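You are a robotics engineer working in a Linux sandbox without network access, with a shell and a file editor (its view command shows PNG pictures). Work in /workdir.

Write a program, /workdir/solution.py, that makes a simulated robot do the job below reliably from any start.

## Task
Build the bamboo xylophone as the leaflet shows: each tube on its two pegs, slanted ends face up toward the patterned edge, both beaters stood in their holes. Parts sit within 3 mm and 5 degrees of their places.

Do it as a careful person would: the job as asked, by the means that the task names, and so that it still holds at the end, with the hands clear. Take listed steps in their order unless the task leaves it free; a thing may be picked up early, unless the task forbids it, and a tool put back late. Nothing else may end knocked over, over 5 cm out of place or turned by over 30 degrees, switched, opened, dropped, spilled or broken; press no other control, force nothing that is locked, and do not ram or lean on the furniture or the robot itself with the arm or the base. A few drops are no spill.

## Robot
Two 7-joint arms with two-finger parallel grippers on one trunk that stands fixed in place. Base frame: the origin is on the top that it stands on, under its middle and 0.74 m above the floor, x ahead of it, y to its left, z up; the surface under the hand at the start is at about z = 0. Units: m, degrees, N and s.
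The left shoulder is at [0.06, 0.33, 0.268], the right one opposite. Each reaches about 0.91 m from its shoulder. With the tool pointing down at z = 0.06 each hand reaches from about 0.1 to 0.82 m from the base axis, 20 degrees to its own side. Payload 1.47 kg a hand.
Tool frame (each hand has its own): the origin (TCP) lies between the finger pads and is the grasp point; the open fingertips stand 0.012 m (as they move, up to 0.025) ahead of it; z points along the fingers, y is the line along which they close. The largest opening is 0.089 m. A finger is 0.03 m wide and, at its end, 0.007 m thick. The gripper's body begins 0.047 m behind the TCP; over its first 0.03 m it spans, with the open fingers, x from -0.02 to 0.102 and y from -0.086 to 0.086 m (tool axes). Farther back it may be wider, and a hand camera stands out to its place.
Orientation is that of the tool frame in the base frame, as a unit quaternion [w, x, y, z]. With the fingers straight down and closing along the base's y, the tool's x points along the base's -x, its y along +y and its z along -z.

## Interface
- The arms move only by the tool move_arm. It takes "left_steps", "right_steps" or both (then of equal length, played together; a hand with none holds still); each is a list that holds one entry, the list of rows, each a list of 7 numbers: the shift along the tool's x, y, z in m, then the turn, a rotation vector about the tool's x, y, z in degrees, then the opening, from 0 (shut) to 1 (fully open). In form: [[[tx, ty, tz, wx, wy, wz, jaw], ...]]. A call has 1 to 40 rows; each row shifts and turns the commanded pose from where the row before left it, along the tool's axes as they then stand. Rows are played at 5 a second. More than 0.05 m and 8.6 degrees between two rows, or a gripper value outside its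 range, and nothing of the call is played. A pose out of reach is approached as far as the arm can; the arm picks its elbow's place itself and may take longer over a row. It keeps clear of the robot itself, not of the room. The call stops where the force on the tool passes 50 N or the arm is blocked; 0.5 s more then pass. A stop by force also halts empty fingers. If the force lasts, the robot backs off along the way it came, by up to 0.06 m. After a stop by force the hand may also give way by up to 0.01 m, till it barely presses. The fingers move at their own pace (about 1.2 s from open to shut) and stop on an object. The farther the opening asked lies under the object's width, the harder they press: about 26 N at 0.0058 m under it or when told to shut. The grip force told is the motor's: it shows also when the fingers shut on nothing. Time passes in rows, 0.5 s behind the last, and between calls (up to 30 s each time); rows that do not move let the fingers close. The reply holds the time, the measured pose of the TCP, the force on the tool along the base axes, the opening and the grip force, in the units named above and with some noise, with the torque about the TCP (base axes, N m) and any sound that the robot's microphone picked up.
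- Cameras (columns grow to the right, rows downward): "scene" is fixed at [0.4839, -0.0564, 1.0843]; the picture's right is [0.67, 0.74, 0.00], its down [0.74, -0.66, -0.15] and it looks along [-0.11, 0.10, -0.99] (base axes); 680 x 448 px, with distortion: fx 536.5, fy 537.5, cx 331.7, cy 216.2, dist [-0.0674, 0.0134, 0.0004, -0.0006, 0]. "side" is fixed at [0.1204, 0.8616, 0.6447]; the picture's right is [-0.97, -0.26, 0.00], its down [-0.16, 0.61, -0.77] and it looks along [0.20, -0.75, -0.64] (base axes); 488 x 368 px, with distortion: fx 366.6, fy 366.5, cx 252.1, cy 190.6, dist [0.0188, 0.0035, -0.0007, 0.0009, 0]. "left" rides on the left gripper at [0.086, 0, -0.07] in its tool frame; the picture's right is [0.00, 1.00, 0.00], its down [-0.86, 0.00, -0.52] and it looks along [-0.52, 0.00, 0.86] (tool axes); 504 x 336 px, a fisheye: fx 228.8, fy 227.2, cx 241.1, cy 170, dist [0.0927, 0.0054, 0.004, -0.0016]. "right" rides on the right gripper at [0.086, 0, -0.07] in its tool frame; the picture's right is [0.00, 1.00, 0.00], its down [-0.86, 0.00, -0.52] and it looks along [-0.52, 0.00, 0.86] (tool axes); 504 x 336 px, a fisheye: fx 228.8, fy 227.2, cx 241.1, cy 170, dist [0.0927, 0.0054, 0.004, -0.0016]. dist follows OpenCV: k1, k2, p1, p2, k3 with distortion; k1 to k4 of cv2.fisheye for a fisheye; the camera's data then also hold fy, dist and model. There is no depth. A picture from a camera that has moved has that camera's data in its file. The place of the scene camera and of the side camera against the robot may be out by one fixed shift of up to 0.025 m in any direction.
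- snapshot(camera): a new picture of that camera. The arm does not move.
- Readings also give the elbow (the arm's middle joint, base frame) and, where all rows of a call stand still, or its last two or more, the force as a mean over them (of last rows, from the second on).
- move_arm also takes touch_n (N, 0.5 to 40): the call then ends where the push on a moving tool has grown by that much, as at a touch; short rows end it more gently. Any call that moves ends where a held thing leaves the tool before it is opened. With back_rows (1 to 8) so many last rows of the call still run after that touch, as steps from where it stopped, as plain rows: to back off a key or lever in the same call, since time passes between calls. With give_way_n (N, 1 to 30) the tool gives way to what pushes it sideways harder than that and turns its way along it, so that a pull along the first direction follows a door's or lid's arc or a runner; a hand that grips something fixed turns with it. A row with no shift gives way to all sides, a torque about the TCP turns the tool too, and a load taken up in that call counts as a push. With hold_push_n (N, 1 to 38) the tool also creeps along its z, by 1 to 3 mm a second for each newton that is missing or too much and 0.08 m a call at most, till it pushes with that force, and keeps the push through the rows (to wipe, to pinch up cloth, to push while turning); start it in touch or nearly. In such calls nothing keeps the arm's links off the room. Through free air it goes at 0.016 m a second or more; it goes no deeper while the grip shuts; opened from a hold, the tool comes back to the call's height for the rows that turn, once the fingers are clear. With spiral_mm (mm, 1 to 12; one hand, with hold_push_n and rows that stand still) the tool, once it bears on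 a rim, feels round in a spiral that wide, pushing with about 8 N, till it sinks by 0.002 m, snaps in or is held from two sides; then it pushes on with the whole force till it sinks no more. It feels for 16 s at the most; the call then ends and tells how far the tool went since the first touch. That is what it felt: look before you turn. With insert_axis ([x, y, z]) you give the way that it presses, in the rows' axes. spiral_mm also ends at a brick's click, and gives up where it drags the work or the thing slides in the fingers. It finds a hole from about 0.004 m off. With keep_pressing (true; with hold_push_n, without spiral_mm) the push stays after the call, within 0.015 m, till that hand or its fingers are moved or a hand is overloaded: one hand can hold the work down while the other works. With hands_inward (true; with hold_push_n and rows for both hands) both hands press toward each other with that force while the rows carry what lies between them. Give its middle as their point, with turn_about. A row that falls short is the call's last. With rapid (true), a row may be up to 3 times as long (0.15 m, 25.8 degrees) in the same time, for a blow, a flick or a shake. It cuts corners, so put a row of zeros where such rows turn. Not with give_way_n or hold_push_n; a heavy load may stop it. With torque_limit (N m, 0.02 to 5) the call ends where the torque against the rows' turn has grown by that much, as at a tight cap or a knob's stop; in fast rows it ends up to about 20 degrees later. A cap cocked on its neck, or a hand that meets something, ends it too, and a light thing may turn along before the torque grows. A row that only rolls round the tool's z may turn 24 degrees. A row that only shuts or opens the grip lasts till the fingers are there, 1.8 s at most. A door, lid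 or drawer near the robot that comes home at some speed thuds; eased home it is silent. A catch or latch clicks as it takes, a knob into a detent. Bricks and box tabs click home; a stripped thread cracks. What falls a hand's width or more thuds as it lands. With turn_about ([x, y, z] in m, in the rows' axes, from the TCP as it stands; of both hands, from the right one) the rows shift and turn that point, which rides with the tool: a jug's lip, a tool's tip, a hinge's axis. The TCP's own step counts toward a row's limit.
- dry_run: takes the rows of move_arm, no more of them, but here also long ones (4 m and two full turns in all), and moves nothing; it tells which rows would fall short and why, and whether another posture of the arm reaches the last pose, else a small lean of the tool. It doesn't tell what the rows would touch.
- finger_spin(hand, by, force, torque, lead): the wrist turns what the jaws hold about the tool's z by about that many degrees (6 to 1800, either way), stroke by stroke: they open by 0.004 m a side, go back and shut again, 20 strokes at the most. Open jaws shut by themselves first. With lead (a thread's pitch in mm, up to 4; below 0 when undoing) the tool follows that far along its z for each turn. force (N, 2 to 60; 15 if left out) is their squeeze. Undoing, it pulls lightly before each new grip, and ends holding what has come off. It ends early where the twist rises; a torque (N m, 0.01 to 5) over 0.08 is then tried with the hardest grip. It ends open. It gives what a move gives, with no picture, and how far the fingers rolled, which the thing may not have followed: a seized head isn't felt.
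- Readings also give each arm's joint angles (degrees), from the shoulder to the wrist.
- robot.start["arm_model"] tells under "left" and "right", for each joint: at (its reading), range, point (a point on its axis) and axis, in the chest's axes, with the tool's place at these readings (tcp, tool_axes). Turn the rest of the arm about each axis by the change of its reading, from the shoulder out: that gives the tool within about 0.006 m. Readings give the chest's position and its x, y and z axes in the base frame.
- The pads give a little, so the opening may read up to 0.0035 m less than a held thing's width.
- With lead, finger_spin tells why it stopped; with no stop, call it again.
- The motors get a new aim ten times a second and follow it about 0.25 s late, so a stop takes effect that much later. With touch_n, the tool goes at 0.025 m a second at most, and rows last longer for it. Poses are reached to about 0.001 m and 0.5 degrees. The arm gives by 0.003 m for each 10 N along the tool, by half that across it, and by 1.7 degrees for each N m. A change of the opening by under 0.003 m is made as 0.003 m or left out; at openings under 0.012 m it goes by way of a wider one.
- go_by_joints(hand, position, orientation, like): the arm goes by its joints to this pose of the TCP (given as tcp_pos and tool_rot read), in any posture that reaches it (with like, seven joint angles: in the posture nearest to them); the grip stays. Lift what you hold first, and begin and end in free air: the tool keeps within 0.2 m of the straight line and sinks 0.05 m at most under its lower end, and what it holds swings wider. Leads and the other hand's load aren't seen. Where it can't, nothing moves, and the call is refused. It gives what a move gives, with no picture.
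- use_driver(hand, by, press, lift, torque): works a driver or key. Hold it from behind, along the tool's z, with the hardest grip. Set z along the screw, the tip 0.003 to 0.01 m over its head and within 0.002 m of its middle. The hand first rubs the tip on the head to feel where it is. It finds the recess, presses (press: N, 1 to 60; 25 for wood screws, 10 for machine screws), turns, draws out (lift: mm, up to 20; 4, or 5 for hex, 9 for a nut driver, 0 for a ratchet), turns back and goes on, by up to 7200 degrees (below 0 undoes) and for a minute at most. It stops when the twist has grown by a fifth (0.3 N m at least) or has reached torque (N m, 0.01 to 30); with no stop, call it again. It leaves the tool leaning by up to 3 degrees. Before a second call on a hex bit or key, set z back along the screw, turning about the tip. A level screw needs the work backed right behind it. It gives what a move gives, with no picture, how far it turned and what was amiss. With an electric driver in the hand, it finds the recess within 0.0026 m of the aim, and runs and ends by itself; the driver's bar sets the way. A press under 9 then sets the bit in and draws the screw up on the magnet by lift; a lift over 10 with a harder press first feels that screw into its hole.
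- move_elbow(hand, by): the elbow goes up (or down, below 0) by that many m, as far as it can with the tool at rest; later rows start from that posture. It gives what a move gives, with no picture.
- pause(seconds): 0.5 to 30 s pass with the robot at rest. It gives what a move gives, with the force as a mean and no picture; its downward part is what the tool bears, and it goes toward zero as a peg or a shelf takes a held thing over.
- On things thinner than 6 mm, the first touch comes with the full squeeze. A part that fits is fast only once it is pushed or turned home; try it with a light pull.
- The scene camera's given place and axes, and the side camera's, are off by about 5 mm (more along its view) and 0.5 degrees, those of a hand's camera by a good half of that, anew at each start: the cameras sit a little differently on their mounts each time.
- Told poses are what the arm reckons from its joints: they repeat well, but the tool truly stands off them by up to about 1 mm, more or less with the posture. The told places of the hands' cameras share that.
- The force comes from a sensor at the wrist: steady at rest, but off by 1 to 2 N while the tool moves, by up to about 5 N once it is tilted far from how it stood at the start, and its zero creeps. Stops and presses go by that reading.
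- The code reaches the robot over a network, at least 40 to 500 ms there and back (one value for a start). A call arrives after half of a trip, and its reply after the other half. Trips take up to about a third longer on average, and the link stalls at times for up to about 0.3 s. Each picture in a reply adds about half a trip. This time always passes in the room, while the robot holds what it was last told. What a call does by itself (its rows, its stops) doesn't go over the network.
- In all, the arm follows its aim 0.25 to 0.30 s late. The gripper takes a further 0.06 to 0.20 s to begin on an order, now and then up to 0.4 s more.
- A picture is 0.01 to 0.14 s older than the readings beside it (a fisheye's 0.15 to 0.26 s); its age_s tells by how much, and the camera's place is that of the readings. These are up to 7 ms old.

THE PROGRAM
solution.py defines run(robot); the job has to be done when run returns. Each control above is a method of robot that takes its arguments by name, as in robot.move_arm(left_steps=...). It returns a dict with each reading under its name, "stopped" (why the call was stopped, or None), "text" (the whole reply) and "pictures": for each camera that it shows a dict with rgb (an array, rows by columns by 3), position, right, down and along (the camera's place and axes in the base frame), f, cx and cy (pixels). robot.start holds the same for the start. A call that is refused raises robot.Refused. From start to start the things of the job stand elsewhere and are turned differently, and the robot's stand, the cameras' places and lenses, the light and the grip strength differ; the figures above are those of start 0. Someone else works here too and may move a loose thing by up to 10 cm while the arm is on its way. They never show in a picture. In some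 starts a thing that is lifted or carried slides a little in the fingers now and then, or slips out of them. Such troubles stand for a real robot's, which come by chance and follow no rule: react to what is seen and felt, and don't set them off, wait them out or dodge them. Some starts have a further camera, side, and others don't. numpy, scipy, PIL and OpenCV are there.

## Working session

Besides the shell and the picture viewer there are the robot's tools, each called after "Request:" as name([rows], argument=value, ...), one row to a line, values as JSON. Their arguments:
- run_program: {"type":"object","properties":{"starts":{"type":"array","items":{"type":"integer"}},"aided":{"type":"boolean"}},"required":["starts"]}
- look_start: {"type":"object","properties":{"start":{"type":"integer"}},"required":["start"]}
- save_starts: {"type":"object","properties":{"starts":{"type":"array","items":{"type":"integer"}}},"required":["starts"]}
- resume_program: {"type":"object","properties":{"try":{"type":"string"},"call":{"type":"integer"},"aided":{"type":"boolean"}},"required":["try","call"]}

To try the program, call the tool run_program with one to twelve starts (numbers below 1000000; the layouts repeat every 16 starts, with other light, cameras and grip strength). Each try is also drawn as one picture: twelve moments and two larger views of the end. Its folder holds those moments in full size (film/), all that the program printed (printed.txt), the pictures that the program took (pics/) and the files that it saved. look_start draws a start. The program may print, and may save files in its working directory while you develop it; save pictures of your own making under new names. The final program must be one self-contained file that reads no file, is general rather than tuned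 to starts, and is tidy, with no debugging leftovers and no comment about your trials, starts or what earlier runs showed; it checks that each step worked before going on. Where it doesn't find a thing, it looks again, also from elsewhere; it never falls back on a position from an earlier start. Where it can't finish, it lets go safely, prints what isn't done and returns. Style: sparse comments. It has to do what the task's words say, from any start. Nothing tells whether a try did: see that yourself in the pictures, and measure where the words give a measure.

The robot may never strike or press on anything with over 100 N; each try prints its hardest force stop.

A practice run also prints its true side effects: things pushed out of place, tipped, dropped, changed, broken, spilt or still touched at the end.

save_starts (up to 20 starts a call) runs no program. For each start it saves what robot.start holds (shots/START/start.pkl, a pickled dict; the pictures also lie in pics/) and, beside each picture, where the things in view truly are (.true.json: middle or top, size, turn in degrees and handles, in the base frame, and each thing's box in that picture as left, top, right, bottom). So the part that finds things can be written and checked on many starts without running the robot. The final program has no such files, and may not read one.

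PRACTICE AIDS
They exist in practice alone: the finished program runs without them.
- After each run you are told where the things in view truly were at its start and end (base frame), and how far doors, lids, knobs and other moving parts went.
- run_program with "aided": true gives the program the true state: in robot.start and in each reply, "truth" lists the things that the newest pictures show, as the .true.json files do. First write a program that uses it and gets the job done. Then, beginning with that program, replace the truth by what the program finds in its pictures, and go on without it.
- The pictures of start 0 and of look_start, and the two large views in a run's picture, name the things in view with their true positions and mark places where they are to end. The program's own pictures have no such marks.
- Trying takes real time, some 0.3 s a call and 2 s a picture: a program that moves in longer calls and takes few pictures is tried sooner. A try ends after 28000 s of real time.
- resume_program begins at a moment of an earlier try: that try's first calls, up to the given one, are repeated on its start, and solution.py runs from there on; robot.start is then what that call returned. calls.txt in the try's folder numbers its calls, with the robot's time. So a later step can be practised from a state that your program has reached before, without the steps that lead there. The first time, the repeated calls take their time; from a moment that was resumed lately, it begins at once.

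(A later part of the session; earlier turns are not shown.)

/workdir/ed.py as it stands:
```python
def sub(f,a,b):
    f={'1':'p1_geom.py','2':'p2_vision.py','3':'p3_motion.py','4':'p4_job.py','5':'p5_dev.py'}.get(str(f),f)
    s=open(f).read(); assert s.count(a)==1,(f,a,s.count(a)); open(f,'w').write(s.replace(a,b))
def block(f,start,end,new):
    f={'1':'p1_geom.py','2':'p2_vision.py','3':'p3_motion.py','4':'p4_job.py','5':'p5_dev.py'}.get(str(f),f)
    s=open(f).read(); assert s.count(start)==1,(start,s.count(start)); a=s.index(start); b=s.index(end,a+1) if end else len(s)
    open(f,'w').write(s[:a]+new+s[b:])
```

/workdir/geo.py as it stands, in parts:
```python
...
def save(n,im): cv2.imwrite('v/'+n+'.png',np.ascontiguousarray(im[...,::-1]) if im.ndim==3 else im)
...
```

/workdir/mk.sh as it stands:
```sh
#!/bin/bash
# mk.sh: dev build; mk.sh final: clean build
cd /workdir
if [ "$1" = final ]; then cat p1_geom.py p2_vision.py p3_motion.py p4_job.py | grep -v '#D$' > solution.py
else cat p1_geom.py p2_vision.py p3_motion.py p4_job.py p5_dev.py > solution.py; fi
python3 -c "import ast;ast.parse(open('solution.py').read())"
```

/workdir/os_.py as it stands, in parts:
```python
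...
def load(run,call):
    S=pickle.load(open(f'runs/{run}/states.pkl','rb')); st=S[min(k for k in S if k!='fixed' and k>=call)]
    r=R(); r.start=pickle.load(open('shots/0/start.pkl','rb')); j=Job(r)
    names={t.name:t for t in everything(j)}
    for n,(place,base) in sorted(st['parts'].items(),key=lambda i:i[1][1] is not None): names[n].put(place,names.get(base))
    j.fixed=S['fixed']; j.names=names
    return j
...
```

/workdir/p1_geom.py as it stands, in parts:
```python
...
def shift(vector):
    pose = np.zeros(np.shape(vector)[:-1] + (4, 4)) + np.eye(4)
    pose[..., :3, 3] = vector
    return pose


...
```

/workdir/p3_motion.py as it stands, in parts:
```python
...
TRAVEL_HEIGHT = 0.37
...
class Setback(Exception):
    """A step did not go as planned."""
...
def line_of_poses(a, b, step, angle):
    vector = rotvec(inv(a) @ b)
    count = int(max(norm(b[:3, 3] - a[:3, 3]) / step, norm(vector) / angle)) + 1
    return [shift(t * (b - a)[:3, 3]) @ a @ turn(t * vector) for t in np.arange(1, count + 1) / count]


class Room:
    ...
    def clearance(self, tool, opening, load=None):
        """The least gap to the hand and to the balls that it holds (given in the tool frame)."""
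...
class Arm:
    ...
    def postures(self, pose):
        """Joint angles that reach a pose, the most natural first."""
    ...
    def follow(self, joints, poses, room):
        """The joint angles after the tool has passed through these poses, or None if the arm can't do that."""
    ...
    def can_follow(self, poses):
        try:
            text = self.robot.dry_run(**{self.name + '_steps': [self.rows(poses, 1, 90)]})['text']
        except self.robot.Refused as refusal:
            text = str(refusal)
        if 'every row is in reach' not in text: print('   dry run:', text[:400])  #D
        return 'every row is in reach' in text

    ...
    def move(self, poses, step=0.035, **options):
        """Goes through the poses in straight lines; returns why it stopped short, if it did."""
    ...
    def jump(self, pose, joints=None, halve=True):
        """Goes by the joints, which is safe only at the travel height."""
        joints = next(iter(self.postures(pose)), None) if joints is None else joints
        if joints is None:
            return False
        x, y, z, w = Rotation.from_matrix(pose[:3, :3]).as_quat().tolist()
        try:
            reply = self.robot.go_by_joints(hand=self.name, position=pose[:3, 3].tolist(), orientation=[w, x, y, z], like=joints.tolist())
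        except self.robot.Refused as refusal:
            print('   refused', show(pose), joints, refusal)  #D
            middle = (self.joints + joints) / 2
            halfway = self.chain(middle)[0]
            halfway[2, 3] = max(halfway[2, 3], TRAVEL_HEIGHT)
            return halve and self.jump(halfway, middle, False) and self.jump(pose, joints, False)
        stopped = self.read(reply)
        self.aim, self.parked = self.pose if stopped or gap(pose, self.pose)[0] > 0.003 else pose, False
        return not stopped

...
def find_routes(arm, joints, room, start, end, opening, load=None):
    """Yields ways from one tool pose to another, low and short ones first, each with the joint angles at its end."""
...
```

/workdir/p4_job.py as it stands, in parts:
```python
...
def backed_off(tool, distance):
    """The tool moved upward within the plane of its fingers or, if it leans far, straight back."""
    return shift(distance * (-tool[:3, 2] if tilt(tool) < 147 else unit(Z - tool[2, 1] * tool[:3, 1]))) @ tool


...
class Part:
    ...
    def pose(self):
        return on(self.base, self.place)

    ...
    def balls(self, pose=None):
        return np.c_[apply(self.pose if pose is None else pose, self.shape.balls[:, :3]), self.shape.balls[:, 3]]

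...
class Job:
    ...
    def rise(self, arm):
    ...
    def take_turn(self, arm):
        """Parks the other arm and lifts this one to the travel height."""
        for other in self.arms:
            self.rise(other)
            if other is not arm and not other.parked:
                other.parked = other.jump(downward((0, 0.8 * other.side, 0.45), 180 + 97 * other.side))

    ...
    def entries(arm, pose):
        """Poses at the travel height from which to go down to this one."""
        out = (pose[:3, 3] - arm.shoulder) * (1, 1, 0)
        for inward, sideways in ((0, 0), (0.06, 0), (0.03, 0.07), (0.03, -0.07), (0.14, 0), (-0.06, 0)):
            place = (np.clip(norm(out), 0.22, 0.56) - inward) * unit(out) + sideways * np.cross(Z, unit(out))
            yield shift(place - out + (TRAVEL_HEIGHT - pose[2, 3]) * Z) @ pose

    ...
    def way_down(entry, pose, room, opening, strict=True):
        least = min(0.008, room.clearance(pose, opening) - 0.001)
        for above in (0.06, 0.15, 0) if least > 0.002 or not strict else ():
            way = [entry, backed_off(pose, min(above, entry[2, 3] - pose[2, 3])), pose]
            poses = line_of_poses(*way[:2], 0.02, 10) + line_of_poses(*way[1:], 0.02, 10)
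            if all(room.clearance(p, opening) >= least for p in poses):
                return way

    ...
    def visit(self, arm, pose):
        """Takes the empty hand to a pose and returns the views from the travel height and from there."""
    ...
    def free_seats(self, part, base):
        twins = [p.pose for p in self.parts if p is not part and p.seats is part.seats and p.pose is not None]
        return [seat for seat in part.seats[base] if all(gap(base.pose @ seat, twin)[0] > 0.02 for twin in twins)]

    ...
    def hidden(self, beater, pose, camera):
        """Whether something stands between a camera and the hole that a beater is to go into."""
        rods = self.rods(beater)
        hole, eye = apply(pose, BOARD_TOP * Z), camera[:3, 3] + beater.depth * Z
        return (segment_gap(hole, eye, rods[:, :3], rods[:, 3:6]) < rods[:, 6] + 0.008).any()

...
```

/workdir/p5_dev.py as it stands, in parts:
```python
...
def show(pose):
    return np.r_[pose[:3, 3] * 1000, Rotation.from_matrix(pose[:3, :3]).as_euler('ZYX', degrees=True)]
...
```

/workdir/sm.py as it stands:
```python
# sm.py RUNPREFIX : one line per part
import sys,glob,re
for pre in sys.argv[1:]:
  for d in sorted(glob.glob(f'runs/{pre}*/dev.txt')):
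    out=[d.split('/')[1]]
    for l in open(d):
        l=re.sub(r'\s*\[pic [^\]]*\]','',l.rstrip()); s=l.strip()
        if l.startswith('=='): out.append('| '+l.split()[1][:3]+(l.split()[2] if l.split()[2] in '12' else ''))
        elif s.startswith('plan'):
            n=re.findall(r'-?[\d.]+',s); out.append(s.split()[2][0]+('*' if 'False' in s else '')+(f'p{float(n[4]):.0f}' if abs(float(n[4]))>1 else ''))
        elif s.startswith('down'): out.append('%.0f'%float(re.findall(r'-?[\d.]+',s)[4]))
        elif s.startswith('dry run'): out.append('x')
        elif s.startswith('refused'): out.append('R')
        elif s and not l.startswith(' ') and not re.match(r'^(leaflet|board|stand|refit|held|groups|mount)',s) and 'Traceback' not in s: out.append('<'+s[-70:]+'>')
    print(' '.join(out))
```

```bash
cd /workdir && sed -n 112,140p runs/040_start42/dev.txt | sed -E 's/(   \[pic [0-9]+ c[0-9]+ t=[0-9]+\])+/\1/' | cut -c1-260; echo; sed -n 172,200p runs/040_start52/dev.txt | sed -E 's/(   \[pic [0-9]+ c[0-9]+ t=[0-9]+\])+/\1/' | cut -c1-260; python3 sm.py 039_start42 035_start36 | cut -c1-300
```

```text
   [pic 51 c237 t=402]   held [ 0.1   0.01 -0.07  0.   -0.04  0.01] [0.93 0.91 0.93] 0.0178
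   base board 4 [-0.35  1.26  0.43 -0.02  0.08 -0.06] [0.76 0.66 0.73]
   align [ 1.82 -0.07 35.37  0.25  0.28  0.  ]
   [pic 52 c240 t=405]   held [-0.03  0.    0.02  0.02  0.05 -0.05] [0.93 0.91 0.93] 0.0178
   base board 4 [ 0.22 -0.21 -0.    0.05  0.02 -0.01] [0.76 0.65 0.72]
   align [ 0.25  0.08 26.78  0.22  0.24  0.07]
   down 0.0 0.0 [ 0.01 -0.02  0.68] [-0.2  0.   0.7] stopped in row 21 (left hand): the force on the tool changed by as much as was a
   [pic 53 c244 t=413]   held [ 0.03  0.02  0.04  0.01  0.14 -0.49] [0.93 0.91 0.93] 0.0178
   is at [-0.22  0.    0.72  0.23  0.1   0.56]
   [pic 54 c248 t=418]   base board 5 [ 0.02  0.41  0.05 -0.02 -0.03  0.02] [0.8  0.61 0.74]
   base board 0 [ 0.41 -0.33 -0.4   0.34 -0.04  0.06] [0.92 0.   0.  ]
   check blue tube [-0.13  0.09  0.17  0.14 -0.58 -0.17] [0.91 0.   0.93] [-0.08 -0.14  0.17]
== teal tube 366.4 417.9
   options 40 24
   plan True right [ -0.    0.   19.3 180.    0.  180. ] 1.6 [ 76.64  15.13   0.06  74.5   -0.08  90.42 126.  ] [ 44.91  -1.04 -29.16 132.16  -0.24  50.19 101.44] height 0.16
   no planned way up
   off [  0.81  -0.58 152.4    0.16  -0.01  -0.16] None
   refused [185.73 200.34 370.   -49.3   -0.08 180.  ] [ 76.64  15.13   0.06  74.5   -0.08  90.42 126.  ] it found no way there; nothing moved
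   refused [185.73 200.34 370.   -49.3   -0.08 180.  ] [ 76.64  15.13   0.06  74.5   -0.08  90.42 126.  ] it found no way there; nothing moved
   plan True right [ -6.55   0.    22.32 180.    15.   180.  ] 2.2 [ 69.49   6.11   1.27  89.18  13.06  77.43 118.  ] [ 35.06  -2.07 -26.44 133.75  18.65  49.98  82.07] height 0.17
   no planned way up
   off [ 12.53  42.1  107.05  -0.53  -2.16   0.3 ] None
   [pic 55 c261 t=441]   check teal tube [ 0.35 -0.36 -0.2  -0.02 -0.2   1.72] [0.92 0.91 0.67] [ 0.05  0.5  -0.2 ]
   [pic 56 c264 t=446]   check teal tube [ 0.35 -0.14  0.24  0.04 -0.09  0.05] [0.88 0.91 0.86] [-0.12  0.36  0.24]
   at pick [-0.48 -0.35 -0.22  0.1   0.1  -0.1 ] [0.4 0.7 0.2]
   gripped 0.0178 [0.3 0.6 0. ] [-0.46 -0.14  0.08  0.1   0.1  -0.1 ]
   [pic 57 c271 t=455]   held [ 0.31  0.18  0.16 -0.02  0.    0.37] [0.87 0.91 0.85] 0.0178
   [pic 58 c275 t=463]   held [-0.01 -0.02  0.03 -0.02  0.02 -0.46] [0.87 0.91 0.85] 0.0178
   base board 5 [-0.55 -0.33 -0.21  0.01  0.03  0.17] [0.77 0.67 0.66]

   align [ 0.84  0.89 35.52  0.1  -0.13  0.24]
   [pic 73 c338 t=548]   held [-0.02 -0.01  0.06 -0.    0.03 -0.02] [0.95 0.91 0.93] 0.018
   base board 7 [-0.06  0.11  0.01  0.03  0.01 -0.01] [0.86 0.65 0.76]
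   align [ 0.34  0.81 26.17  0.08 -0.15  0.27]
   down 0.0 0.0 [ 0.65 -0.86 -0.23] [-1.3  0.1  0.5] stopped in row 21 (left hand): the force on the tool changed by as much as was a
   [pic 74 c342 t=556]   held [-0.02 -0.02  0.06 -0.01  0.   -0.79] [0.95 0.77 0.94] 0.018
   is at [ 0.74  1.06 -0.17  0.07 -0.15  1.05]
   [pic 75 c346 t=560]   base board 8 [ 0.52  0.13  0.11 -0.04 -0.01 -0.01] [0.82 0.52 0.71]
   base board 0 [-0.    0.59 -0.98  0.21 -0.18  0.01] [0.81 0.   0.  ]
   check yellow tube [ 0.62  0.47 -0.32  0.09 -0.43  0.72] [0.95 0.79 0.93] [ 0.22 -0.75 -0.32]
== orange tube 515.1 560.3
   options 28 8
   plan True right [  0.   -0.   19.3  -0.    0.  180. ] 2.29 [74.34 18.8   0.85 69.37 -0.25 91.85 42.  ] [ 52.8    0.15 -41.27 127.26  -0.89  51.41 123.18] height 0.17
   no planned way up
   off [ -1.96   1.23 172.59   0.    -0.32  -0.06] None
   refused [205.13 210.87 370.    33.13   0.03 180.  ] [74.34 18.8   0.85 69.37 -0.25 91.85 42.  ] it found no way there; nothing moved
   refused [205.13 210.87 370.    33.13   0.03 180.  ] [74.34 18.8   0.85 69.37 -0.25 91.85 42.  ] it found no way there; nothing moved
   options 28 0
   options 292 1085
   plan False right [  0.   -0.   19.3  -0.    0.  180. ] 1.72 [74.34 18.8   0.85 69.37 -0.25 91.85 42.  ] [75.71 36.55 -6.15 93.89  4.84 49.8  67.72] height 0.06
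   no planned way up
   off [  8.35 -45.39  80.63  -0.62   0.17  -0.02] None
   dry run: right hand would fall short: row 2, 3, 4 (row 2: the arm would meet the other arm; short by 0.128 m and 0.0 degrees; another posture of the arm reaches the last pose)
   plan False right [   0.     -2.78   19.81    0.      0.   -172.  ] 1.98 [70.63 13.1   1.   78.74  6.09 83.22 38.  ] [ 76.3   31.94  -7.13 103.92  10.82  37.17  62.35] height 0.06
   [pic 76 c361 t=584]   check orange tube [-0.27 -0.46 -0.16 -0.03 -0.23  1.51] [0.95 0.91 0.92] [ 0.02 -0.53 -0.16]
   [pic 77 c364 t=588]   check orange tube [ 0.22 -0.11  0.17 -0.01 -0.01 -0.24] [0.94 0.91 0.92] [0.24 0.03 0.17]
   at pick [ 0.21 -0.11  0.22 -0.08 -0.26 -0.09] [ 0.3 -0.2  0.2]
   gripped 0.0187 [ 0.   0.4 -0.1] [ 0.19  0.11  0.19 -0.08 -0.26 -0.09]
   [pic 78 c371 t=597]   held [ 0.26 -0.05  0.08  0.14 -0.27  0.22] [0.9  0.91 0.81] 0.0187
039_start42 | tre1 r 1 | tre2 r 1 | pin r -0 | pur lp15 x rp30 1 | blu l 0 | tea r -0 | gre rp30 20 19 -0 | yel l -0 | ora l -0 | red l -0 | bea1 r 0 | bea2 r 0 <the beater 2 leans> | bea2 r 0 <the beater 2 leans> | bea2 r 0 <the beater 2 leans> | bea2 r 0 <the beater 2 leans> | bea2 r -0 <the beate
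035_start36 | tre1 r 1 | tre2 r 1 | pin r -1 | pur rp30 20 -0 | blu l -0 | tea r 0 | gre r 1 | yel l 1 | ora r x r* x r* | ora r 1 | red r 0 | bea1 r 0 | bea2 r -0 <The xylophone is built.>
```

```bash
cd /workdir && cat rs.py; cat > t13.py <<'E'
def TEST(j):
    r=j.arms[0].robot
    for a in j.arms: print(a.name, show(a.pose), a.joints)
    old=Arm.read
    def read(self, reply):
        s=old(self, reply); print('>>', self.name, show(self.pose), self.joints, self.force, s and s[:300]); return s
    Arm.read=read
    j.take_turn(j.arms[0])
    r.snapshot(camera='scene'); r.snapshot(camera='left')
    raise SystemExit
E
python3 rs.py 040_start58 300 t13.py
```

```text
# rs.py RUN CALL [test.py]: dev solution.py that resumes with the job's state at that call
import sys,pickle,base64,os,numpy as np
run,call=sys.argv[1],int(sys.argv[2]); d=f'runs/{run}'
if os.path.exists(d+'/states.pkl'):
    S=pickle.load(open(d+'/states.pkl','rb')); st=dict(S[call],fixed=S['fixed'],call=call)
else:
    st=pickle.load(open(d+'/made.pkl','rb')); st['call']=call
src=''.join(open(f).read() for f in ('p1_geom.py','p2_vision.py','p3_motion.py','p4_job.py'))
src+="\n\nimport pickle, base64\nRESUME = pickle.loads(base64.b64decode('%s'))\n"%base64.b64encode(pickle.dumps(st)).decode()
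if len(sys.argv)>3: src+=open(sys.argv[3]).read()
open('solution.py','w').write(src+open('p5_dev.py').read())
```

Request:
resume_program(try="040_start58", call=300)

```text
start 58: the program ran to its end; ended at 497 s after 5 calls; force stops 0; side effects: none; picture: runs/041_start58/film.png
truly, at the start (base frame, m): xylophone board middle [0.455, -0.213, 0.009], turned -175.0 degrees; trestle middle [0.269, -0.531, 0.07], turned -111.0 degrees; beater middle [0.314, -0.415, 0.063], turned -111.0 degrees; trestle middle [0.314, -0.548, 0.07], turned -111.0 degrees; beater middle [0.359, -0.432, 0.063], turned -111.0 degrees; pink banded bamboo tube middle [0.176, 0.056, 0.009], turned -138.0 degrees; purple banded bamboo tube middle [0.22, -0.337, 0.009], turned 95.0 degrees; blue banded bamboo tube middle [0.158, -0.122, 0.009], turned 1.0 degrees; teal banded bamboo tube middle [0.186, 0.2, 0.009], turned -139.0 degrees; green banded bamboo tube middle [0.052, -0.497, 0.009], turned -163.0 degrees; yellow banded bamboo tube middle [0.417, -0.061, 0.009], turned 86.0 degrees; orange banded bamboo tube middle [0.343, 0.073, 0.009], turned -97.0 degrees; red banded bamboo tube middle [0.348, 0.013, 0.009], turned -92.0 degrees; grooved post middle [0.715, -0.025, 0.073], turned 90.0 degrees; xylophone leaflet middle [0.559, 0.18, 0.133], turned -90.0 degrees; grooved post middle [0.715, 0.015, 0.073], turned 90.0 degrees
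truly, at the end (base frame, m): xylophone board middle [0.455, -0.214, 0.009], turned -175.0 degrees; trestle middle [0.458, -0.253, 0.07], turned -169.0 degrees; beater middle [0.314, -0.415, 0.063], turned -111.0 degrees; trestle middle [0.451, -0.174, 0.07], turned 178.0 degrees; beater middle [0.359, -0.432, 0.063], turned -111.0 degrees; pink banded bamboo tube middle [0.554, -0.206, 0.066], turned -175.0 degrees; purple banded bamboo tube middle [0.526, -0.208, 0.074], turned -175.0 degrees; blue banded bamboo tube middle [0.498, -0.211, 0.082], turned -175.0 degrees; teal banded bamboo tube middle [0.186, 0.2, 0.009], turned -139.0 degrees; green banded bamboo tube middle [0.052, -0.497, 0.009], turned -163.0 degrees; yellow banded bamboo tube middle [0.417, -0.061, 0.009], turned 86.0 degrees; orange banded bamboo tube middle [0.343, 0.073, 0.009], turned -97.0 degrees; red banded bamboo tube middle [0.348, 0.013, 0.009], turned -92.0 degrees
right [   0.7  -800.    449.9   -96.81   -0.08 -179.91] [-98.3   4.6   1.2  74.4   0.  100.9  -0.4]
left [ 498.6  -210.3   152.5    94.94    0.07 -179.75] [ 60.2  56.2 -21.6  46.9  18.4  79.5 139.1]
>> left [ 497.5  -209.3   213.4    94.62   -0.25 -179.93] [ 54.2  65.  -19.3  19.3  17.5  96.9 142.5] [-0.1 -0.1  0. ] None
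>> left [   0.1   799.9   449.6    97.22   -0.01 -179.84] [-101.3    4.6    4.5   74.6   -0.5  100.8    0.3] [0.1 0.  0.2] None
cpu 0 pics 0
```

```bash
cd /workdir && ls runs/040_start58/film && python3 -c "
from PIL import Image
import glob
fs=sorted(glob.glob('runs/040_start58/film/*.png'))
sel=[fs[i] for i in (0,6,7,8,9,10,11)]
ims=[Image.open(f).convert('RGB') for f in sel]; print(ims[0].size)
W,H=ims[0].size
c=[im.crop((int(W*0.45),int(H*0.45),W,H)) for im in ims]
w,h=c[0].size
o=Image.new('RGB',(w*4,h*2))
for i,im in enumerate(c): o.paste(im,((i%4)*w,(i//4)*h))
o.save('v/o.png')"
```

```text
00_0s.png
01_44s.png
02_91s.png
03_121s.png
04_183s.png
05_255s.png
06_360s.png
07_495s.png
08_683s.png
09_798s.png
10_935s.png
11_1083s.png
(640, 400)
```

View /workdir/v/o.png

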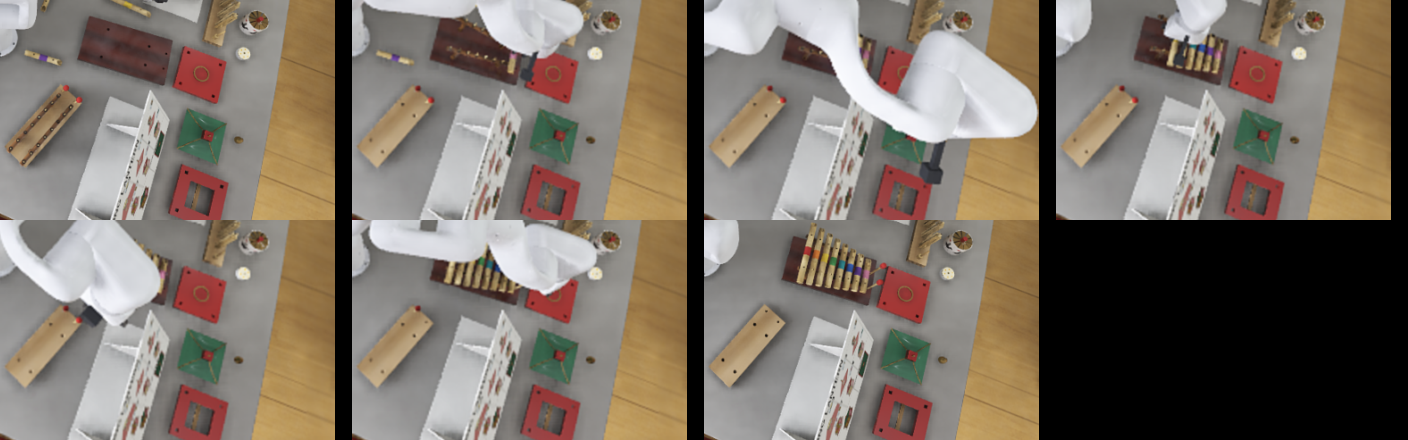

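```bash
cd /workdir && cat > ed1.py <<'E'
from ed import *
block(4,"    def rise(self, arm):","    def take_turn(self, arm):",'''    def rise(self, arm):
        """Lifts the empty hand to the travel height: by a planned way or, failing that, gently up and inward."""
        if arm.pose[2, 3] > TRAVEL_HEIGHT - 0.005:
            return
        room = self.room()
        for way in self.ways_down(arm, arm.aim, room, arm.jaw, strict=False):
            if arm.follow(arm.joints, way[::-1], room) is not None and arm.can_follow(way[::-1]):
                arm.move(way[::-1])
                break
        for entry in self.entries(arm, arm.aim):
            if arm.pose[2, 3] < TRAVEL_HEIGHT - 0.005:
                print('   no planned way up')  #D
                arm.move([backed_off(arm.aim, 0.03), entry], touch_n=8)
        if arm.pose[2, 3] < TRAVEL_HEIGHT - 0.02:
            raise Setback(f'the {arm.name} arm could not be lifted')

''')
block(4,"    @staticmethod\n    def way_down(","    def visit(self, arm, pose):",'''    def ways_down(self, arm, pose, room, opening, strict=True):
        """Yields clear ways from the travel height to a pose, first those that end in a long straight descent."""
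        least = min(0.008, room.clearance(pose, opening) - 0.001)
        for above, entry in product((0.06, 0.15, 0.02, 0), self.entries(arm, pose)) if least > 0.002 or not strict else ():
            way = [entry, backed_off(pose, min(above, entry[2, 3] - pose[2, 3])), pose]
            poses = line_of_poses(*way[:2], 0.02, 10) + line_of_poses(*way[1:], 0.02, 10)
            if all(room.clearance(p, opening) >= least for p in poses):
                yield way

    def ways_to(self, arm, pose, opening):
        """Yields ways down to a pose, with the joint angles at their top and at their end."""
        room = self.room()
        for way in self.ways_down(arm, pose, room, opening):
            for joints in arm.postures(way[0])[:16:15]:
                last = arm.follow(joints, way, room)
                if last is not None:
                    yield way, joints, last

''')
E
python3 ed1.py && sed -n '/def rise/,/def visit/p' p4_job.py && cat ed.py
```

```text
    def rise(self, arm):
        """Lifts the empty hand to the travel height: by a planned way or, failing that, gently up and inward."""
        if arm.pose[2, 3] > TRAVEL_HEIGHT - 0.005:
            return
        room = self.room()
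        for way in self.ways_down(arm, arm.aim, room, arm.jaw, strict=False):
            if arm.follow(arm.joints, way[::-1], room) is not None and arm.can_follow(way[::-1]):
                arm.move(way[::-1])
                break
        for entry in self.entries(arm, arm.aim):
            if arm.pose[2, 3] < TRAVEL_HEIGHT - 0.005:
                print('   no planned way up')  #D
                arm.move([backed_off(arm.aim, 0.03), entry], touch_n=8)
        if arm.pose[2, 3] < TRAVEL_HEIGHT - 0.02:
            raise Setback(f'the {arm.name} arm could not be lifted')

    def take_turn(self, arm):
        """Parks the other arm and lifts this one to the travel height."""
        for other in self.arms:
            self.rise(other)
            if other is not arm and not other.parked:
                other.parked = other.jump(downward((0, 0.8 * other.side, 0.45), 180 + 97 * other.side))

    @staticmethod
    def entries(arm, pose):
        """Poses at the travel height from which to go down to this one."""
        out = (pose[:3, 3] - arm.shoulder) * (1, 1, 0)
        for inward, sideways in ((0, 0), (0.06, 0), (0.03, 0.07), (0.03, -0.07), (0.14, 0), (-0.06, 0)):
            place = (np.clip(norm(out), 0.22, 0.56) - inward) * unit(out) + sideways * np.cross(Z, unit(out))
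            yield shift(place - out + (TRAVEL_HEIGHT - pose[2, 3]) * Z) @ pose

    def ways_down(self, arm, pose, room, opening, strict=True):
        """Yields clear ways from the travel height to a pose, first those that end in a long straight descent."""
        least = min(0.008, room.clearance(pose, opening) - 0.001)
        for above, entry in product((0.06, 0.15, 0.02, 0), self.entries(arm, pose)) if least > 0.002 or not strict else ():
            way = [entry, backed_off(pose, min(above, entry[2, 3] - pose[2, 3])), pose]
            poses = line_of_poses(*way[:2], 0.02, 10) + line_of_poses(*way[1:], 0.02, 10)
            if all(room.clearance(p, opening) >= least for p in poses):
                yield way

    def ways_to(self, arm, pose, opening):
        """Yields ways down to a pose, with the joint angles at their top and at their end."""
        room = self.room()
        for way in self.ways_down(arm, pose, room, opening):
            for joints in arm.postures(way[0])[:16:15]:
                last = arm.follow(joints, way, room)
                if last is not None:
                    yield way, joints, last

    def visit(self, arm, pose):
def sub(f,a,b):
    f={'1':'p1_geom.py','2':'p2_vision.py','3':'p3_motion.py','4':'p4_job.py','5':'p5_dev.py'}.get(str(f),f)
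    s=open(f).read(); assert s.count(a)==1,(f,a,s.count(a)); open(f,'w').write(s.replace(a,b))
def block(f,start,end,new):
    f={'1':'p1_geom.py','2':'p2_vision.py','3':'p3_motion.py','4':'p4_job.py','5':'p5_dev.py'}.get(str(f),f)
    s=open(f).read(); assert s.count(start)==1,(start,s.count(start)); a=s.index(start); b=s.index(end,a+1) if end else len(s)
    open(f,'w').write(s[:a]+new+s[b:])
```

```bash
cd /workdir && cat > ed1.py <<'E'
from ed import *
sub(3,'''        if joints is None:
            return False
        x, y, z, w''','''        if joints is None or self.pose[2, 3] < TRAVEL_HEIGHT - 0.02:
            return False
        x, y, z, w''')
E
python3 ed1.py; ./mk.sh; awk '/== beater 2/{f=1} f' runs/040_start40/dev.txt | grep -v "check .* tube" | sed -E 's/(   \[pic [0-9]+ c[0-9]+ t=[0-9]+\])+/\1/' | cut -c1-200 | grep -v "^   base board\|^   felt" | head -90
```

```text
== beater 2 567.2 704.0
   options 66 225
   plan True left [  0.   -0.   18.2  -0.    0.  180. ] 0.87 [ 57.17  17.33  -0.03  71.46   0.02  91.19 -31.  ] [ 47.16  12.92  -5.6  112.35   1.38  54.79 -48.41] height 0.26
   [pic 101 c476 t=714]   check beater 2 [-0.    0.   -0.   -0.02  1.17 -2.31] [0.67 0.89 0.  ] [ 4.11 -1.92 -0.1 ]
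   [pic 102 c479 t=718]   check beater 2 [-0.    0.   -0.   -0.    0.04 -0.17] [0.67 0.89 0.  ] [ 0.3  -0.06 -0.01]
   at pick [ 0.18 -0.27 -0.13  0.08  0.26  0.15] [ 0.1 -0.5  0.4]
   gripped 0.016 [-0.2 -0.4  0.6] [ 0.18 -0.26 -0.23  0.08  0.26  0.15]
   [pic 103 c486 t=725]   held [-0.16 -0.25  0.   -0.26  2.9   0.28] [0.76 0.81 0.44] 0.016
there is no way to carry the beater 2; looking again
   [pic 104 c488 t=727]   held [ 0.04  0.04 -0.   -0.02 -0.02  0.01] [0.76 0.81 0.44] 0.016
   [pic 105 c492 t=730]   held [-0.01 -0.   -0.   -0.06  1.43  0.07] [0.76 0.81 0.33] 0.016
   base stand 0 [ 0.55  0.44  0.06 -0.3   0.03  0.01] [0.93 0.   0.  ]
   align [ 2.04 -2.22 29.17  0.47 -1.59  0.04]
   [pic 106 c495 t=732]   held [-0.02 -0.02 -0.    0.07 -0.92 -0.07] [0.75 0.81 0.44] 0.016
   base stand 0 [ 0.13 -0.12 -0.04  0.01 -0.   -0.  ] [0.93 0.   0.  ]
   align [-2.47 -0.2  20.01  0.07  0.8   0.12]
   down 0.0 0.0 [ 0.28  0.02 13.59] [ 0.1 -0.8  0.7] stopped in row 6 (left hand): the force on the tool changed by as much as was as
   [pic 107 c499 t=737]   held [ 0.03 -0.12 -0.    0.24 -2.66 -0.23] [0.69 0.75 0.22] 0.016
   is at [-0.36  0.14 13.59 -0.02  0.07  0.19]
   [pic 108 c502 t=740]   held [ 0.04 -0.07 -0.    0.12  1.26 -0.1 ] [0.75 0.75 0.33] 0.016
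   base stand 0 [-0.04 -0.3  -0.   -0.06 -0.01  0.  ] [0.93 0.   0.  ]
   align [ 2.15 -2.   28.98  0.07 -1.34 -0.46]
   [pic 109 c505 t=742]   held [ 0.02 -0.12 -0.    0.11 -0.57 -0.1 ] [0.73 0.81 0.33] 0.016
   base stand 0 [-0.18  0.06  0.05  0.02  0.01 -0.  ] [0.93 0.   0.  ]
   align [-1.86 -1.56 20.4   0.14  0.67 -0.26]
   down 0.0 0.0 [ 0.33 -0.42 13.3 ] [ 0.  -0.6  1.3] stopped in row 6 (left hand): the force on the tool changed by as much as was as
   [pic 110 c509 t=746]   held [-0.04  0.06 -0.    0.07 -2.66 -0.07] [0.71 0.75 0.33] 0.016
   is at [-5.55 -1.12 13.58  0.18  2.84 -0.35]
   [pic 111 c512 t=749]   held [-0.02 -0.1  -0.    0.06 -2.64 -0.07] [0.82 0.81 0.44] 0.016
   base stand 0 [ 0.2  -0.06 -0.07  0.02 -0.01  0.01] [0.93 0.   0.  ]
   align [-10.83  -1.91  29.32  -0.43   5.02  -0.3 ]
   [pic 112 c515 t=752]   held [ 0.07  0.23  0.   -0.17 -0.28  0.19] [0.65 0.75 0.22] 0.016
   base stand 0 [ 0.36  0.02  0.01 -0.03  0.01 -0.01] [0.93 0.   0.  ]
   align [-0.42 -1.85 19.82 -0.11 -0.27  0.05]
   down 0.0013 0.0 [ 0.01  0.5  -0.1 ] [ 0.  -0.7  1.1] stopped in row 14 (left hand): the force on the tool changed by as much as was a
   [pic 113 c519 t=758]   held [-0.01  0.15  0.   -0.02 -0.06  0.02] [0.   0.81 0.  ] 0.016
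   is at [-1.2   0.04 -0.01 -0.11 -0.21  0.08]
   [pic 114 c522 t=760]   held [ 0.06 -0.04 -0.   -0.02 -0.27  0.02] [0.   0.81 0.  ] 0.016
   base stand 0 [-2.33 -1.71 -0.    0.66  0.   -0.  ] [0.93 0.   0.  ]
   align [-2.6  -0.28  2.41 -0.69  2.05 -1.15]
   corner [ 2.07  1.37 -0.  ] [-2.5   2.31 -0.  ] [ 0.1 -0.8  0.6]
   [pic 115 c527 t=766]   base stand 1 [ 0.15 -1.32 -0.02  0.21 -0.01 -0.13] [0.57 0.89 0.  ]
   base stand 0 [-1.96  0.1   0.09  0.18  0.01  0.13] [0.93 0.   0.  ]
   check beater 2 [-0.    0.   -0.   -0.    1.09 -0.32] [0.67 0.89 0.  ] [ 0.64 -1.89 -0.08]
   [pic 121 c551 t=802]   base board 11 [-0.19 -0.59 -0.12  0.01  0.06  0.07] [0.83 0.91 0.53]
   base stand 1 [-0.57 -0.2   0.18  0.17  0.08  0.01] [0.56 0.83 0.06]
   base stand 0 [-0.34  0.02 -0.2  -0.05 -0.1  -0.02] [0.98 0.   0.  ]
   check beater 1 [ 0.   -0.    0.    0.    0.14  0.1 ] [0.8  0.96 0.  ] [-0.17 -0.24  0.  ]
   check beater 2 [0.   0.   0.   0.   0.56 0.07] [0.86 0.84 0.  ] [-0.08 -0.99 -0.04]
== beater 2 788.8 802.2
   options 64 224
   plan True left [  0.   -0.   18.2 -45.    0.  180. ] 0.85 [ 57.82  23.71  -1.77  61.45   1.58  98.69 -76.  ] [ 52.52  13.18 -11.44 112.34   3.15  54.76 -50.  ] height 0.26
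   [pic 122 c557 t=814]   check beater 2 [-0.    0.   -0.    0.   -0.   -0.21] [0.67 0.89 0.  ] [ 0.37  0.02 -0.02]
   [pic 123 c560 t=817]   check beater 2 [-0.    0.   -0.    0.    0.03  0.05] [0.67 0.89 0.  ] [-0.09 -0.05  0.  ]
   at pick [-0.21 -0.39 -0.22  0.04 -0.28  0.06] [ 0.4 -0.9  0.7]
   gripped 0.0157 [ 0.5 -0.7  0.6] [-0.21 -0.39 -0.22  0.04 -0.28  0.06]
   [pic 124 c567 t=825]   held [-0.1  -0.21  0.    0.04  2.11 -0.03] [0.64 0.8  0.38] 0.0157
there is no way to carry the beater 2; looking again
   [pic 125 c569 t=827]   held [ 0.02 -0.03  0.    0.03 -0.01 -0.03] [0.64 0.8  0.38] 0.0157
   [pic 126 c573 t=830]   held [-0.04  0.08  0.   -0.06  1.68  0.06] [0.69 0.8  0.38] 0.0157
   base stand 0 [ 0.61 -0.02 -0.04 -0.06  0.02  0.  ] [0.93 0.   0.  ]
   align [ 0.05 -3.2  29.08  0.28 -1.27 -0.91]
   [pic 127 c576 t=832]   held [ 0.01 -0.06  0.   -0.01 -1.13  0.  ] [0.64 0.8  0.38] 0.0157
   base stand 0 [ 0.1  -0.24  0.    0.03 -0.   -0.  ] [0.93 0.   0.  ]
   align [-2.14  0.43 20.85 -0.18  0.56  0.62]
   down 0.0 0.0 [ 0.06 -0.18 13.86] [ 0.1 -0.4  1.3] stopped in row 6 (left hand): the force on the tool changed by as much as was as
   [pic 128 c580 t=836]   held [ 0.09 -0.13  0.    0.35 -2.69 -0.34] [0.6  0.8  0.25] 0.0157
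   is at [-0.39 -0.56 13.84 -0.22 -0.05 -0.01]
   [pic 129 c583 t=839]   held [ 0.04  0.02 -0.    0.27  1.29 -0.24] [0.69 0.8  0.38] 0.0157
   base stand 0 [ 0.13  0.05  0.    0.01 -0.   -0.  ] [0.93 0.   0.  ]
   align [-0.54 -3.96 28.66  0.25 -0.73 -1.18]
   [pic 130 c586 t=842]   held [-0.05 -0.06 -0.   -0.   -1.29  0.  ] [0.65 0.8  0.38] 0.0157
   base stand 0 [-0.2  -0.24 -0.    0.    0.    0.  ] [0.93 0.   0.  ]
   align [-2.95  0.56 19.74  0.33  0.81  0.72]
   down 0.0 0.0 [ 0.4  -0.22 13.76] [ 0.3 -0.5  1.3] stopped in row 5 (left hand): the force on the tool changed by as much as was as
   [pic 131 c590 t=846]   held [ 0.05 -0.03  0.    0.01 -2.77 -0.01] [0.64 0.8  0.25] 0.0157
   is at [-0.73 -0.81 13.75  0.23  0.07 -0.22]
   [pic 132 c593 t=849]   held [-0.02  0.03 -0.   -0.06  1.1   0.06] [0.69 0.8  0.38] 0.0157
   base stand 0 [ 0.12  0.35  0.    0.04 -0.01 -0.  ] [0.93 0.   0.  ]
   align [-0.51 -3.74 28.69  0.2  -0.76 -0.94]
   [pic 133 c596 t=851]   held [ 0.03 -0.03 -0.   -0.01 -0.5   0.01] [0.65 0.8  0.38] 0.0157
   base stand 0 [-0.41  0.31  0.    0.04  0.01  0.  ] [0.93 0.   0.  ]
   align [-2.52  0.23 20.29  0.1   0.41  0.58]
   down 0.0013 0.0 [-0.09  0.39 13.65] [ 0.2 -0.6  1.4] stopped in row 5 (left hand): the force on the tool changed by as much as was as
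   [pic 134 c600 t=855]   held [-0.   -0.04  0.    0.05 -1.72 -0.05] [0.64 0.8  0.38] 0.0157
   is at [-4.13  2.65 13.64 -0.02  1.12  1.23]
   [pic 135 c603 t=858]   held [-0.    0.04 -0.   -0.05  3.84  0.05] [0.69 0.8  0.5 ] 0.0157
   base stand 0 [ 0.23 -0.02 -0.01 -0.09 -0.   -0.  ] [0.93 0.   0.  ]
   align [ 0.02 -3.28 28.75  0.05 -1.25 -1.34]
   [pic 136 c606 t=860]   held [-0.02  0.06 -0.   -0.04 -0.61  0.04] [0.67 0.8  0.5 ] 0.0157
```

```bash
cd /workdir && awk '/== purple/{f=1} f' runs/040_start53/dev.txt | sed -E 's/(   \[pic [0-9]+ c[0-9]+ t=[0-9]+\])+/\1/' | cut -c1-260 | head -70
```

```text
== purple tube 293.7 337.9
   options 20 20
   plan True left [ -6.55  -3.2   22.8  177.86  14.85 171.72] 8.26 [64.36  2.73  6.91 93.71 15.1  76.14 86.  ] [ 38.77  34.72   4.71  83.19 -12.03  75.71 -49.63] height 0.19
   off [-0.09  2.18 -0.19 -0.   -0.01  0.16] None
   [pic 47 c212 t=353]   check purple tube [ 0.08 -0.15 -0.41  0.28 -0.2  -1.  ] [0.89 0.91 0.57] [-0.13  0.11 -0.41]
   [pic 48 c215 t=358]   check purple tube [ 0.57 -0.47 -0.33  0.06 -0.02 -1.23] [0.85 0.91 0.73] [-0.69  0.26 -0.33]
   at pick [-0.22  0.   -0.2  -0.04 -0.02  0.21] [ 0.2 -0.1 -0.1]
   gripped 0.0184 [-0.1 -0.6  1.4] [-0.5   0.23 -0.62 -0.01  0.08  0.08]
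   [pic 49 c222 t=366]   held [ 0.84 -0.07 -0.43 -0.81 -0.67  4.18] [0.81 0.91 0.76] 0.0184
there is no way to carry the purple tube; looking again
   [pic 50 c224 t=368]   held [-0.    0.01  0.    0.06  0.02  0.24] [0.81 0.91 0.8 ] 0.0184
   [pic 51 c228 t=372]   held [-0.2  -0.1   0.11 -0.08  0.13 -0.95] [0.86 0.91 0.68] 0.0184
   laid [ 0.5   0.97  0.2   0.05  0.06 -0.15] [ 0.3 -0.3  0.4]
   [pic 52 c233 t=380]   check purple tube [-0.74  0.38 -0.22  0.18 -0.28  0.44] [0.88 0.91 0.86] [ 0.83 -0.12 -0.22]
   [pic 58 c257 t=419]   base board 3 [-0.02  0.28 -0.46 -0.31  0.08 -0.02] [0.79 0.3  0.73]
   base board 0 [ 0.24 -0.18 -0.27  0.09  0.    0.01] [0.82 0.93 0.  ]
   base stand 2 [ 1.59  0.48 -0.19 -0.91  0.11 -0.07] [0.5  0.95 0.11]
   base stand 0 [-1.08 -0.48 -0.11  0.75 -0.06  0.07] [0.94 0.   0.  ]
   check pink tube [-0.86 -0.52  0.08 -0.03 -0.05 -2.49] [0.98 0.06 0.73] [ 0.42 -0.92  0.08]
   check purple tube [-1.36  0.4   1.7   0.08  0.18 -1.42] [0.89 0.09 0.54] [1.43 0.07 1.69]
   check blue tube [-0.23  0.77  0.84 -0.07 -0.02  0.28] [0.95 0.33 0.72] [ 0.21 -0.78  0.84]
   check teal tube [ 0.25  0.94  0.91  0.13  0.37 -0.8 ] [0.94 0.49 0.54] [-0.44 -0.86  0.91]
   check green tube [-0.19 -0.28 -0.35  0.09 -0.02  0.55] [0.96 0.05 0.85] [ 0.08 -0.32 -0.35]
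   check yellow tube [-0.68  0.44  0.91 -0.06 -0.05  0.19] [0.95 0.18 0.63] [ 0.52 -0.62  0.91]
   check orange tube [-1.    1.01  0.95  0.19  0.28  2.36] [0.97 0.4  0.6 ] [ 1.   -1.01  0.95]
   check red tube [ 0.13  0.62  0.66  0.03 -0.03 -0.66] [0.96 0.21 0.68] [-0.14 -0.62  0.66]
   check beater 1 [ 0.   -0.    0.   -0.01  0.84 -1.25] [0.8  0.92 0.  ] [ 1.51 -2.16 -0.03]
   check beater 2 [ 0.   -0.    0.   -0.01  0.74 -1.32] [0.86 0.96 0.  ] [ 1.69 -2.04 -0.03]
== purple tube 405.1 418.6
   options 4 4
   options 4 0
   options 140 927
   plan False left [-12.65   0.    23.41 180.    30.   180.  ] 5.86 [76.51  1.72 -6.52 96.58 30.63 83.32 85.  ] [76.33 49.79  2.31 69.18 -7.59 90.6  -9.79] height 0.07
   [pic 59 c263 t=436]   check purple tube [ 1.38 -0.55 -1.48 -0.05  0.07  1.07] [0.85 0.91 0.87] [-1.49  0.07 -1.47]
   [pic 60 c266 t=441]   check purple tube [4.44 3.76 0.13 0.81 0.06 0.  ] [0.03 0.   0.07] [-2.97 -5.    0.14]
the purple tube is not where it was; looking again
   [pic 68 c295 t=487]   base board 3 [-0.12  0.37  0.28 -0.02  0.01 -0.02] [0.82 0.38 0.68]
   base board 0 [ 0.08 -0.32 -0.19  0.12 -0.02  0.02] [0.95 0.81 0.  ]
   base stand 2 [-0.15 -0.45  0.38 -0.1   0.03 -0.03] [0.6  0.97 0.  ]
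   base stand 0 [-0.06 -0.01 -0.22  0.03 -0.04  0.02] [0.99 0.   0.  ]
   check pink tube [-1.05 -0.26  0.21  0.06 -0.04 -2.1 ] [0.95 0.2  0.77] [ 0.14 -1.07  0.21]
   check blue tube [ 0.56  0.1  -0.33  0.14 -0.1  -0.08] [0.94 0.26 0.84] [-0.56 -0.09 -0.33]
   check teal tube [ 0.17 -0.33 -0.56 -0.34 -0.08  1.63] [0.96 0.36 0.79] [-0.09  0.36 -0.56]
   check green tube [-0.26  0.05  0.33 -0.05 -0.08 -0.53] [0.97 0.07 0.84] [-0.21 -0.16  0.33]
   check yellow tube [ 0.73 -0.02  0.25  0.01 -0.05 -1.55] [0.96 0.25 0.7 ] [-0.69  0.24  0.25]
   check orange tube [ 1.34 -0.3  -0.66 -0.08 -0.3  -3.2 ] [0.94 0.34 0.83] [-1.34  0.3  -0.67]
   check red tube [ 0.26  0.01 -0.28  0.07 -0.04 -2.65] [0.97 0.18 0.77] [-0.26 -0.01 -0.28]
   check beater 1 [ 0.    0.    0.   -0.    0.12 -0.12] [0.89 0.96 0.  ] [ 0.13 -0.27 -0.01]
   check beater 2 [ 0.    0.    0.   -0.    0.09 -0.12] [0.89 0.96 0.  ] [ 0.14 -0.22 -0.01]
   candidate purple tube 0.87 [ 187.07 -221.24    9.62   16.32   -4.76    7.37]
   dry run: left hand would fall short: row 2, 3 (row 2: the arm would meet the other arm; short by 0.034 m and 0.0 degrees; another posture of the arm reaches the last pose)
   dry run: left hand would fall short: row 2, 3 (row 2: the arm would meet the other arm; short by 0.034 m and 0.0 degrees; another posture of the arm reaches the last pose)
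   dry run: left hand would fall short: row 2, 3 (row 2: the arm would meet the other arm; short by 0.009 m and 0.0 degrees; another posture of the arm reaches the last pose)
   dry run: left hand would fall short: row 2, 3 (row 2: the arm would meet the other arm; short by 0.009 m and 0.0 degrees; another posture of the arm reaches the last pose)
   dry run: left hand would fall short: row 2, 3 (row 2: the arm would meet the other arm; short by 0.033 m and 0.0 degrees; another posture of the arm reaches the last pose)
   dry run: left hand would fall short: row 2, 3 (row 2: the arm would meet the other arm; short by 0.034 m and 0.0 degrees; another posture of the arm reaches the last pose)
   dry run: left hand would fall short: row 2, 3 (row 2: the arm would meet the other arm; short by 0.009 m and 0.0 degrees; another posture of the arm reaches the last pose)
   dry run: left hand would fall short: row 2, 3 (row 2: the arm would meet the other arm; short by 0.009 m and 0.0 degrees; another posture of the arm reaches the last pose)
   located purple tube 0.87 [ 188.19 -221.31   10.04 -161.67   -0.02   81.26] tilt 81 [0.94 0.4  0.56]
== purple tube 469.0 512.2
   options 0 0
   dry run: left hand would fall short: row 3, 4 (row 3: the arm would meet the other arm; short by 0.03 m and 0.0 degrees; another posture of the arm reaches the last pose)
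   dry run: left hand would fall short: row 2, 3, 4 (row 2: the arm would meet the other arm; short by 0.066 m and 0.0 degrees; no clear posture reaches the last pose from here; it does with the tool turned by [-14.0, -5.0, 0.0] degrees about the base axes)
   [pic 69 c321 t=530]   check purple tube [ -0.02  -0.11  -1.14  -0.17  -0.79 -79.7 ] [0.96 0.91 0.69] [-0.01  0.11 -1.14]
== purple tube 469.0 530.2
   options 46 44
   plan True left [ -6.55   0.    22.32 180.    15.   180.  ] 2.27 [67.53 17.98  2.33 72.   15.08 90.6  88.  ] [ 45.04  29.85  -1.71  91.91 -13.09  66.8  -46.63] height 0.19
   [pic 70 c328 t=544]   check purple tube [ 1.21 -0.31 -1.07  0.21  0.19 -0.43] [0.9  0.91 0.8 ] [-1.26 -0.08 -1.06]
   [pic 71 c331 t=548]   check purple tube [ 0.39 -0.25  0.58  0.09  0.08  0.31] [0.85 0.91 0.87] [-0.44  0.11  0.59]
   at pick [ 0.03  0.2  -0.13  0.24 -0.32 -0.07] [ 0.3 -0.9 -0.2]
```

```bash
cd /workdir && cat > e55.py <<'E'
exec(open('os_.py').read())
run=sys.argv[1]; call=int(sys.argv[2]); name=sys.argv[3]
j=load(run,call); S=pickle.load(open(f'runs/{run}/states.pkl','rb')); st=S[call]
k=int(st['hold']['arm']=='left'); arm=j.arms[k]; arm.aim=st['arms'][k][1]; arm.mount=st['arms'][k][0]; part=j.names[name]; hp=st['hold']['pose']; w=st['hold']['grasp']['width']
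print(show(arm.aim), show(hp), show(part.pose), show(j.board.pose), show(j.stand.pose))
qs=arm.postures(arm.aim); print(qs[0])
room=j.room(part); load_=part.balls(hp)
print('start clearance', room.clearance(arm.aim,w,load_), room.clearance(arm.aim,w))
for place in j.free_seats(part,j.board):
    target=j.board.pose@place@inv(hp); over=shift((part.depth+0.015)*Z)@target
    r=next(find_routes(arm,qs[0],room,arm.aim,over,w,load_),None)
    print(show(over), 'over %.4f target %.4f'%(room.clearance(over,w,load_), room.clearance(target,w)), part in j.beaters and j.hidden(part,j.board.pose@place,target@arm.mount), r and (max(p[2,3] for p in r[0]), r[1]))
E
python3 e55.py 040_start53 222 "purple tube"; python3 e55.py 040_start40 486 "beater 2"
```

```text
[ 107.89 -224.87   66.21   16.7    15.02  171.72] [  -0.84    0.02   24.76 -179.18  -14.34  176.87] [ 102.44 -230.62   43.04 -161.94   -0.73    4.85] [433.34 -11.33   0.39 173.69  -0.09   0.02] [ 338.62 -281.6     0.11 -110.85   -0.04    0.01]
[ 68.44  24.45  14.22 118.06  16.32  28.73  85.  ]
start clearance 0.012706415480867095 0.012706415480867095
[503.65 -26.07 133.52 -96.29  14.35 176.88] over 0.0041 target 0.0032 False None
[ 367.34 -138.08  166.06  -88.17    1.19  177.52] [   4.85   -0.69  131.2    -0.09    2.65 -179.76] [ 362.63 -140.01   35.32  -87.95   -1.47   -2.17] [419.61 110.76   0.49  90.66  -0.08  -0.08] [ 388.19 -246.51   -0.03  -88.15   -0.03   -0.  ]
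[ 56.83  22.03  -0.78  97.98   1.99  62.33 -33.  ]
start clearance 0.02422291776376433 0.049805914370675566
[446.03 -14.9  160.64  90.56   2.57 179.68] over 0.0067 target 0.0080 True (np.float64(0.2606399208207001), array([ 62.24,  12.36, -22.35, 114.64,   8.  ,  52.23, 126.26]))
[445.13 -15.18 160.64 135.56   2.65 179.65] over 0.0038 target 0.0053 True None
[ 444.7   -16.01  160.64 -179.44    2.72  179.68] over 0.0023 target 0.0036 True (np.float64(0.26063666994688495), array([  44.52,   11.75,   -1.93,  114.41,   -2.24,   52.07, -135.46]))
[ 444.97  -16.9   160.64 -134.44    2.75  179.75] over -0.0004 target -0.0005 False (np.float64(0.26063581176389083), array([ 47.02,  13.22,  -4.28, 112.01,  -2.23,  55.01, -90.31]))
[445.8  -17.34 160.64 -89.44   2.72 179.83] over -0.0047 target -0.0061 False None
[446.69 -17.06 160.64 -44.43   2.65 179.86] over -0.0170 target -0.0170 False None
[447.13 -16.24 160.64   0.56   2.57 179.83] over -0.0096 target -0.0109 False None
[446.86 -15.34 160.64  45.56   2.54 179.76] over 0.0002 target 0.0003 True (np.float64(0.2856404091937297), array([ 54.58,  13.5 , -14.75, 112.12,   7.24,  54.96,  81.58]))
```

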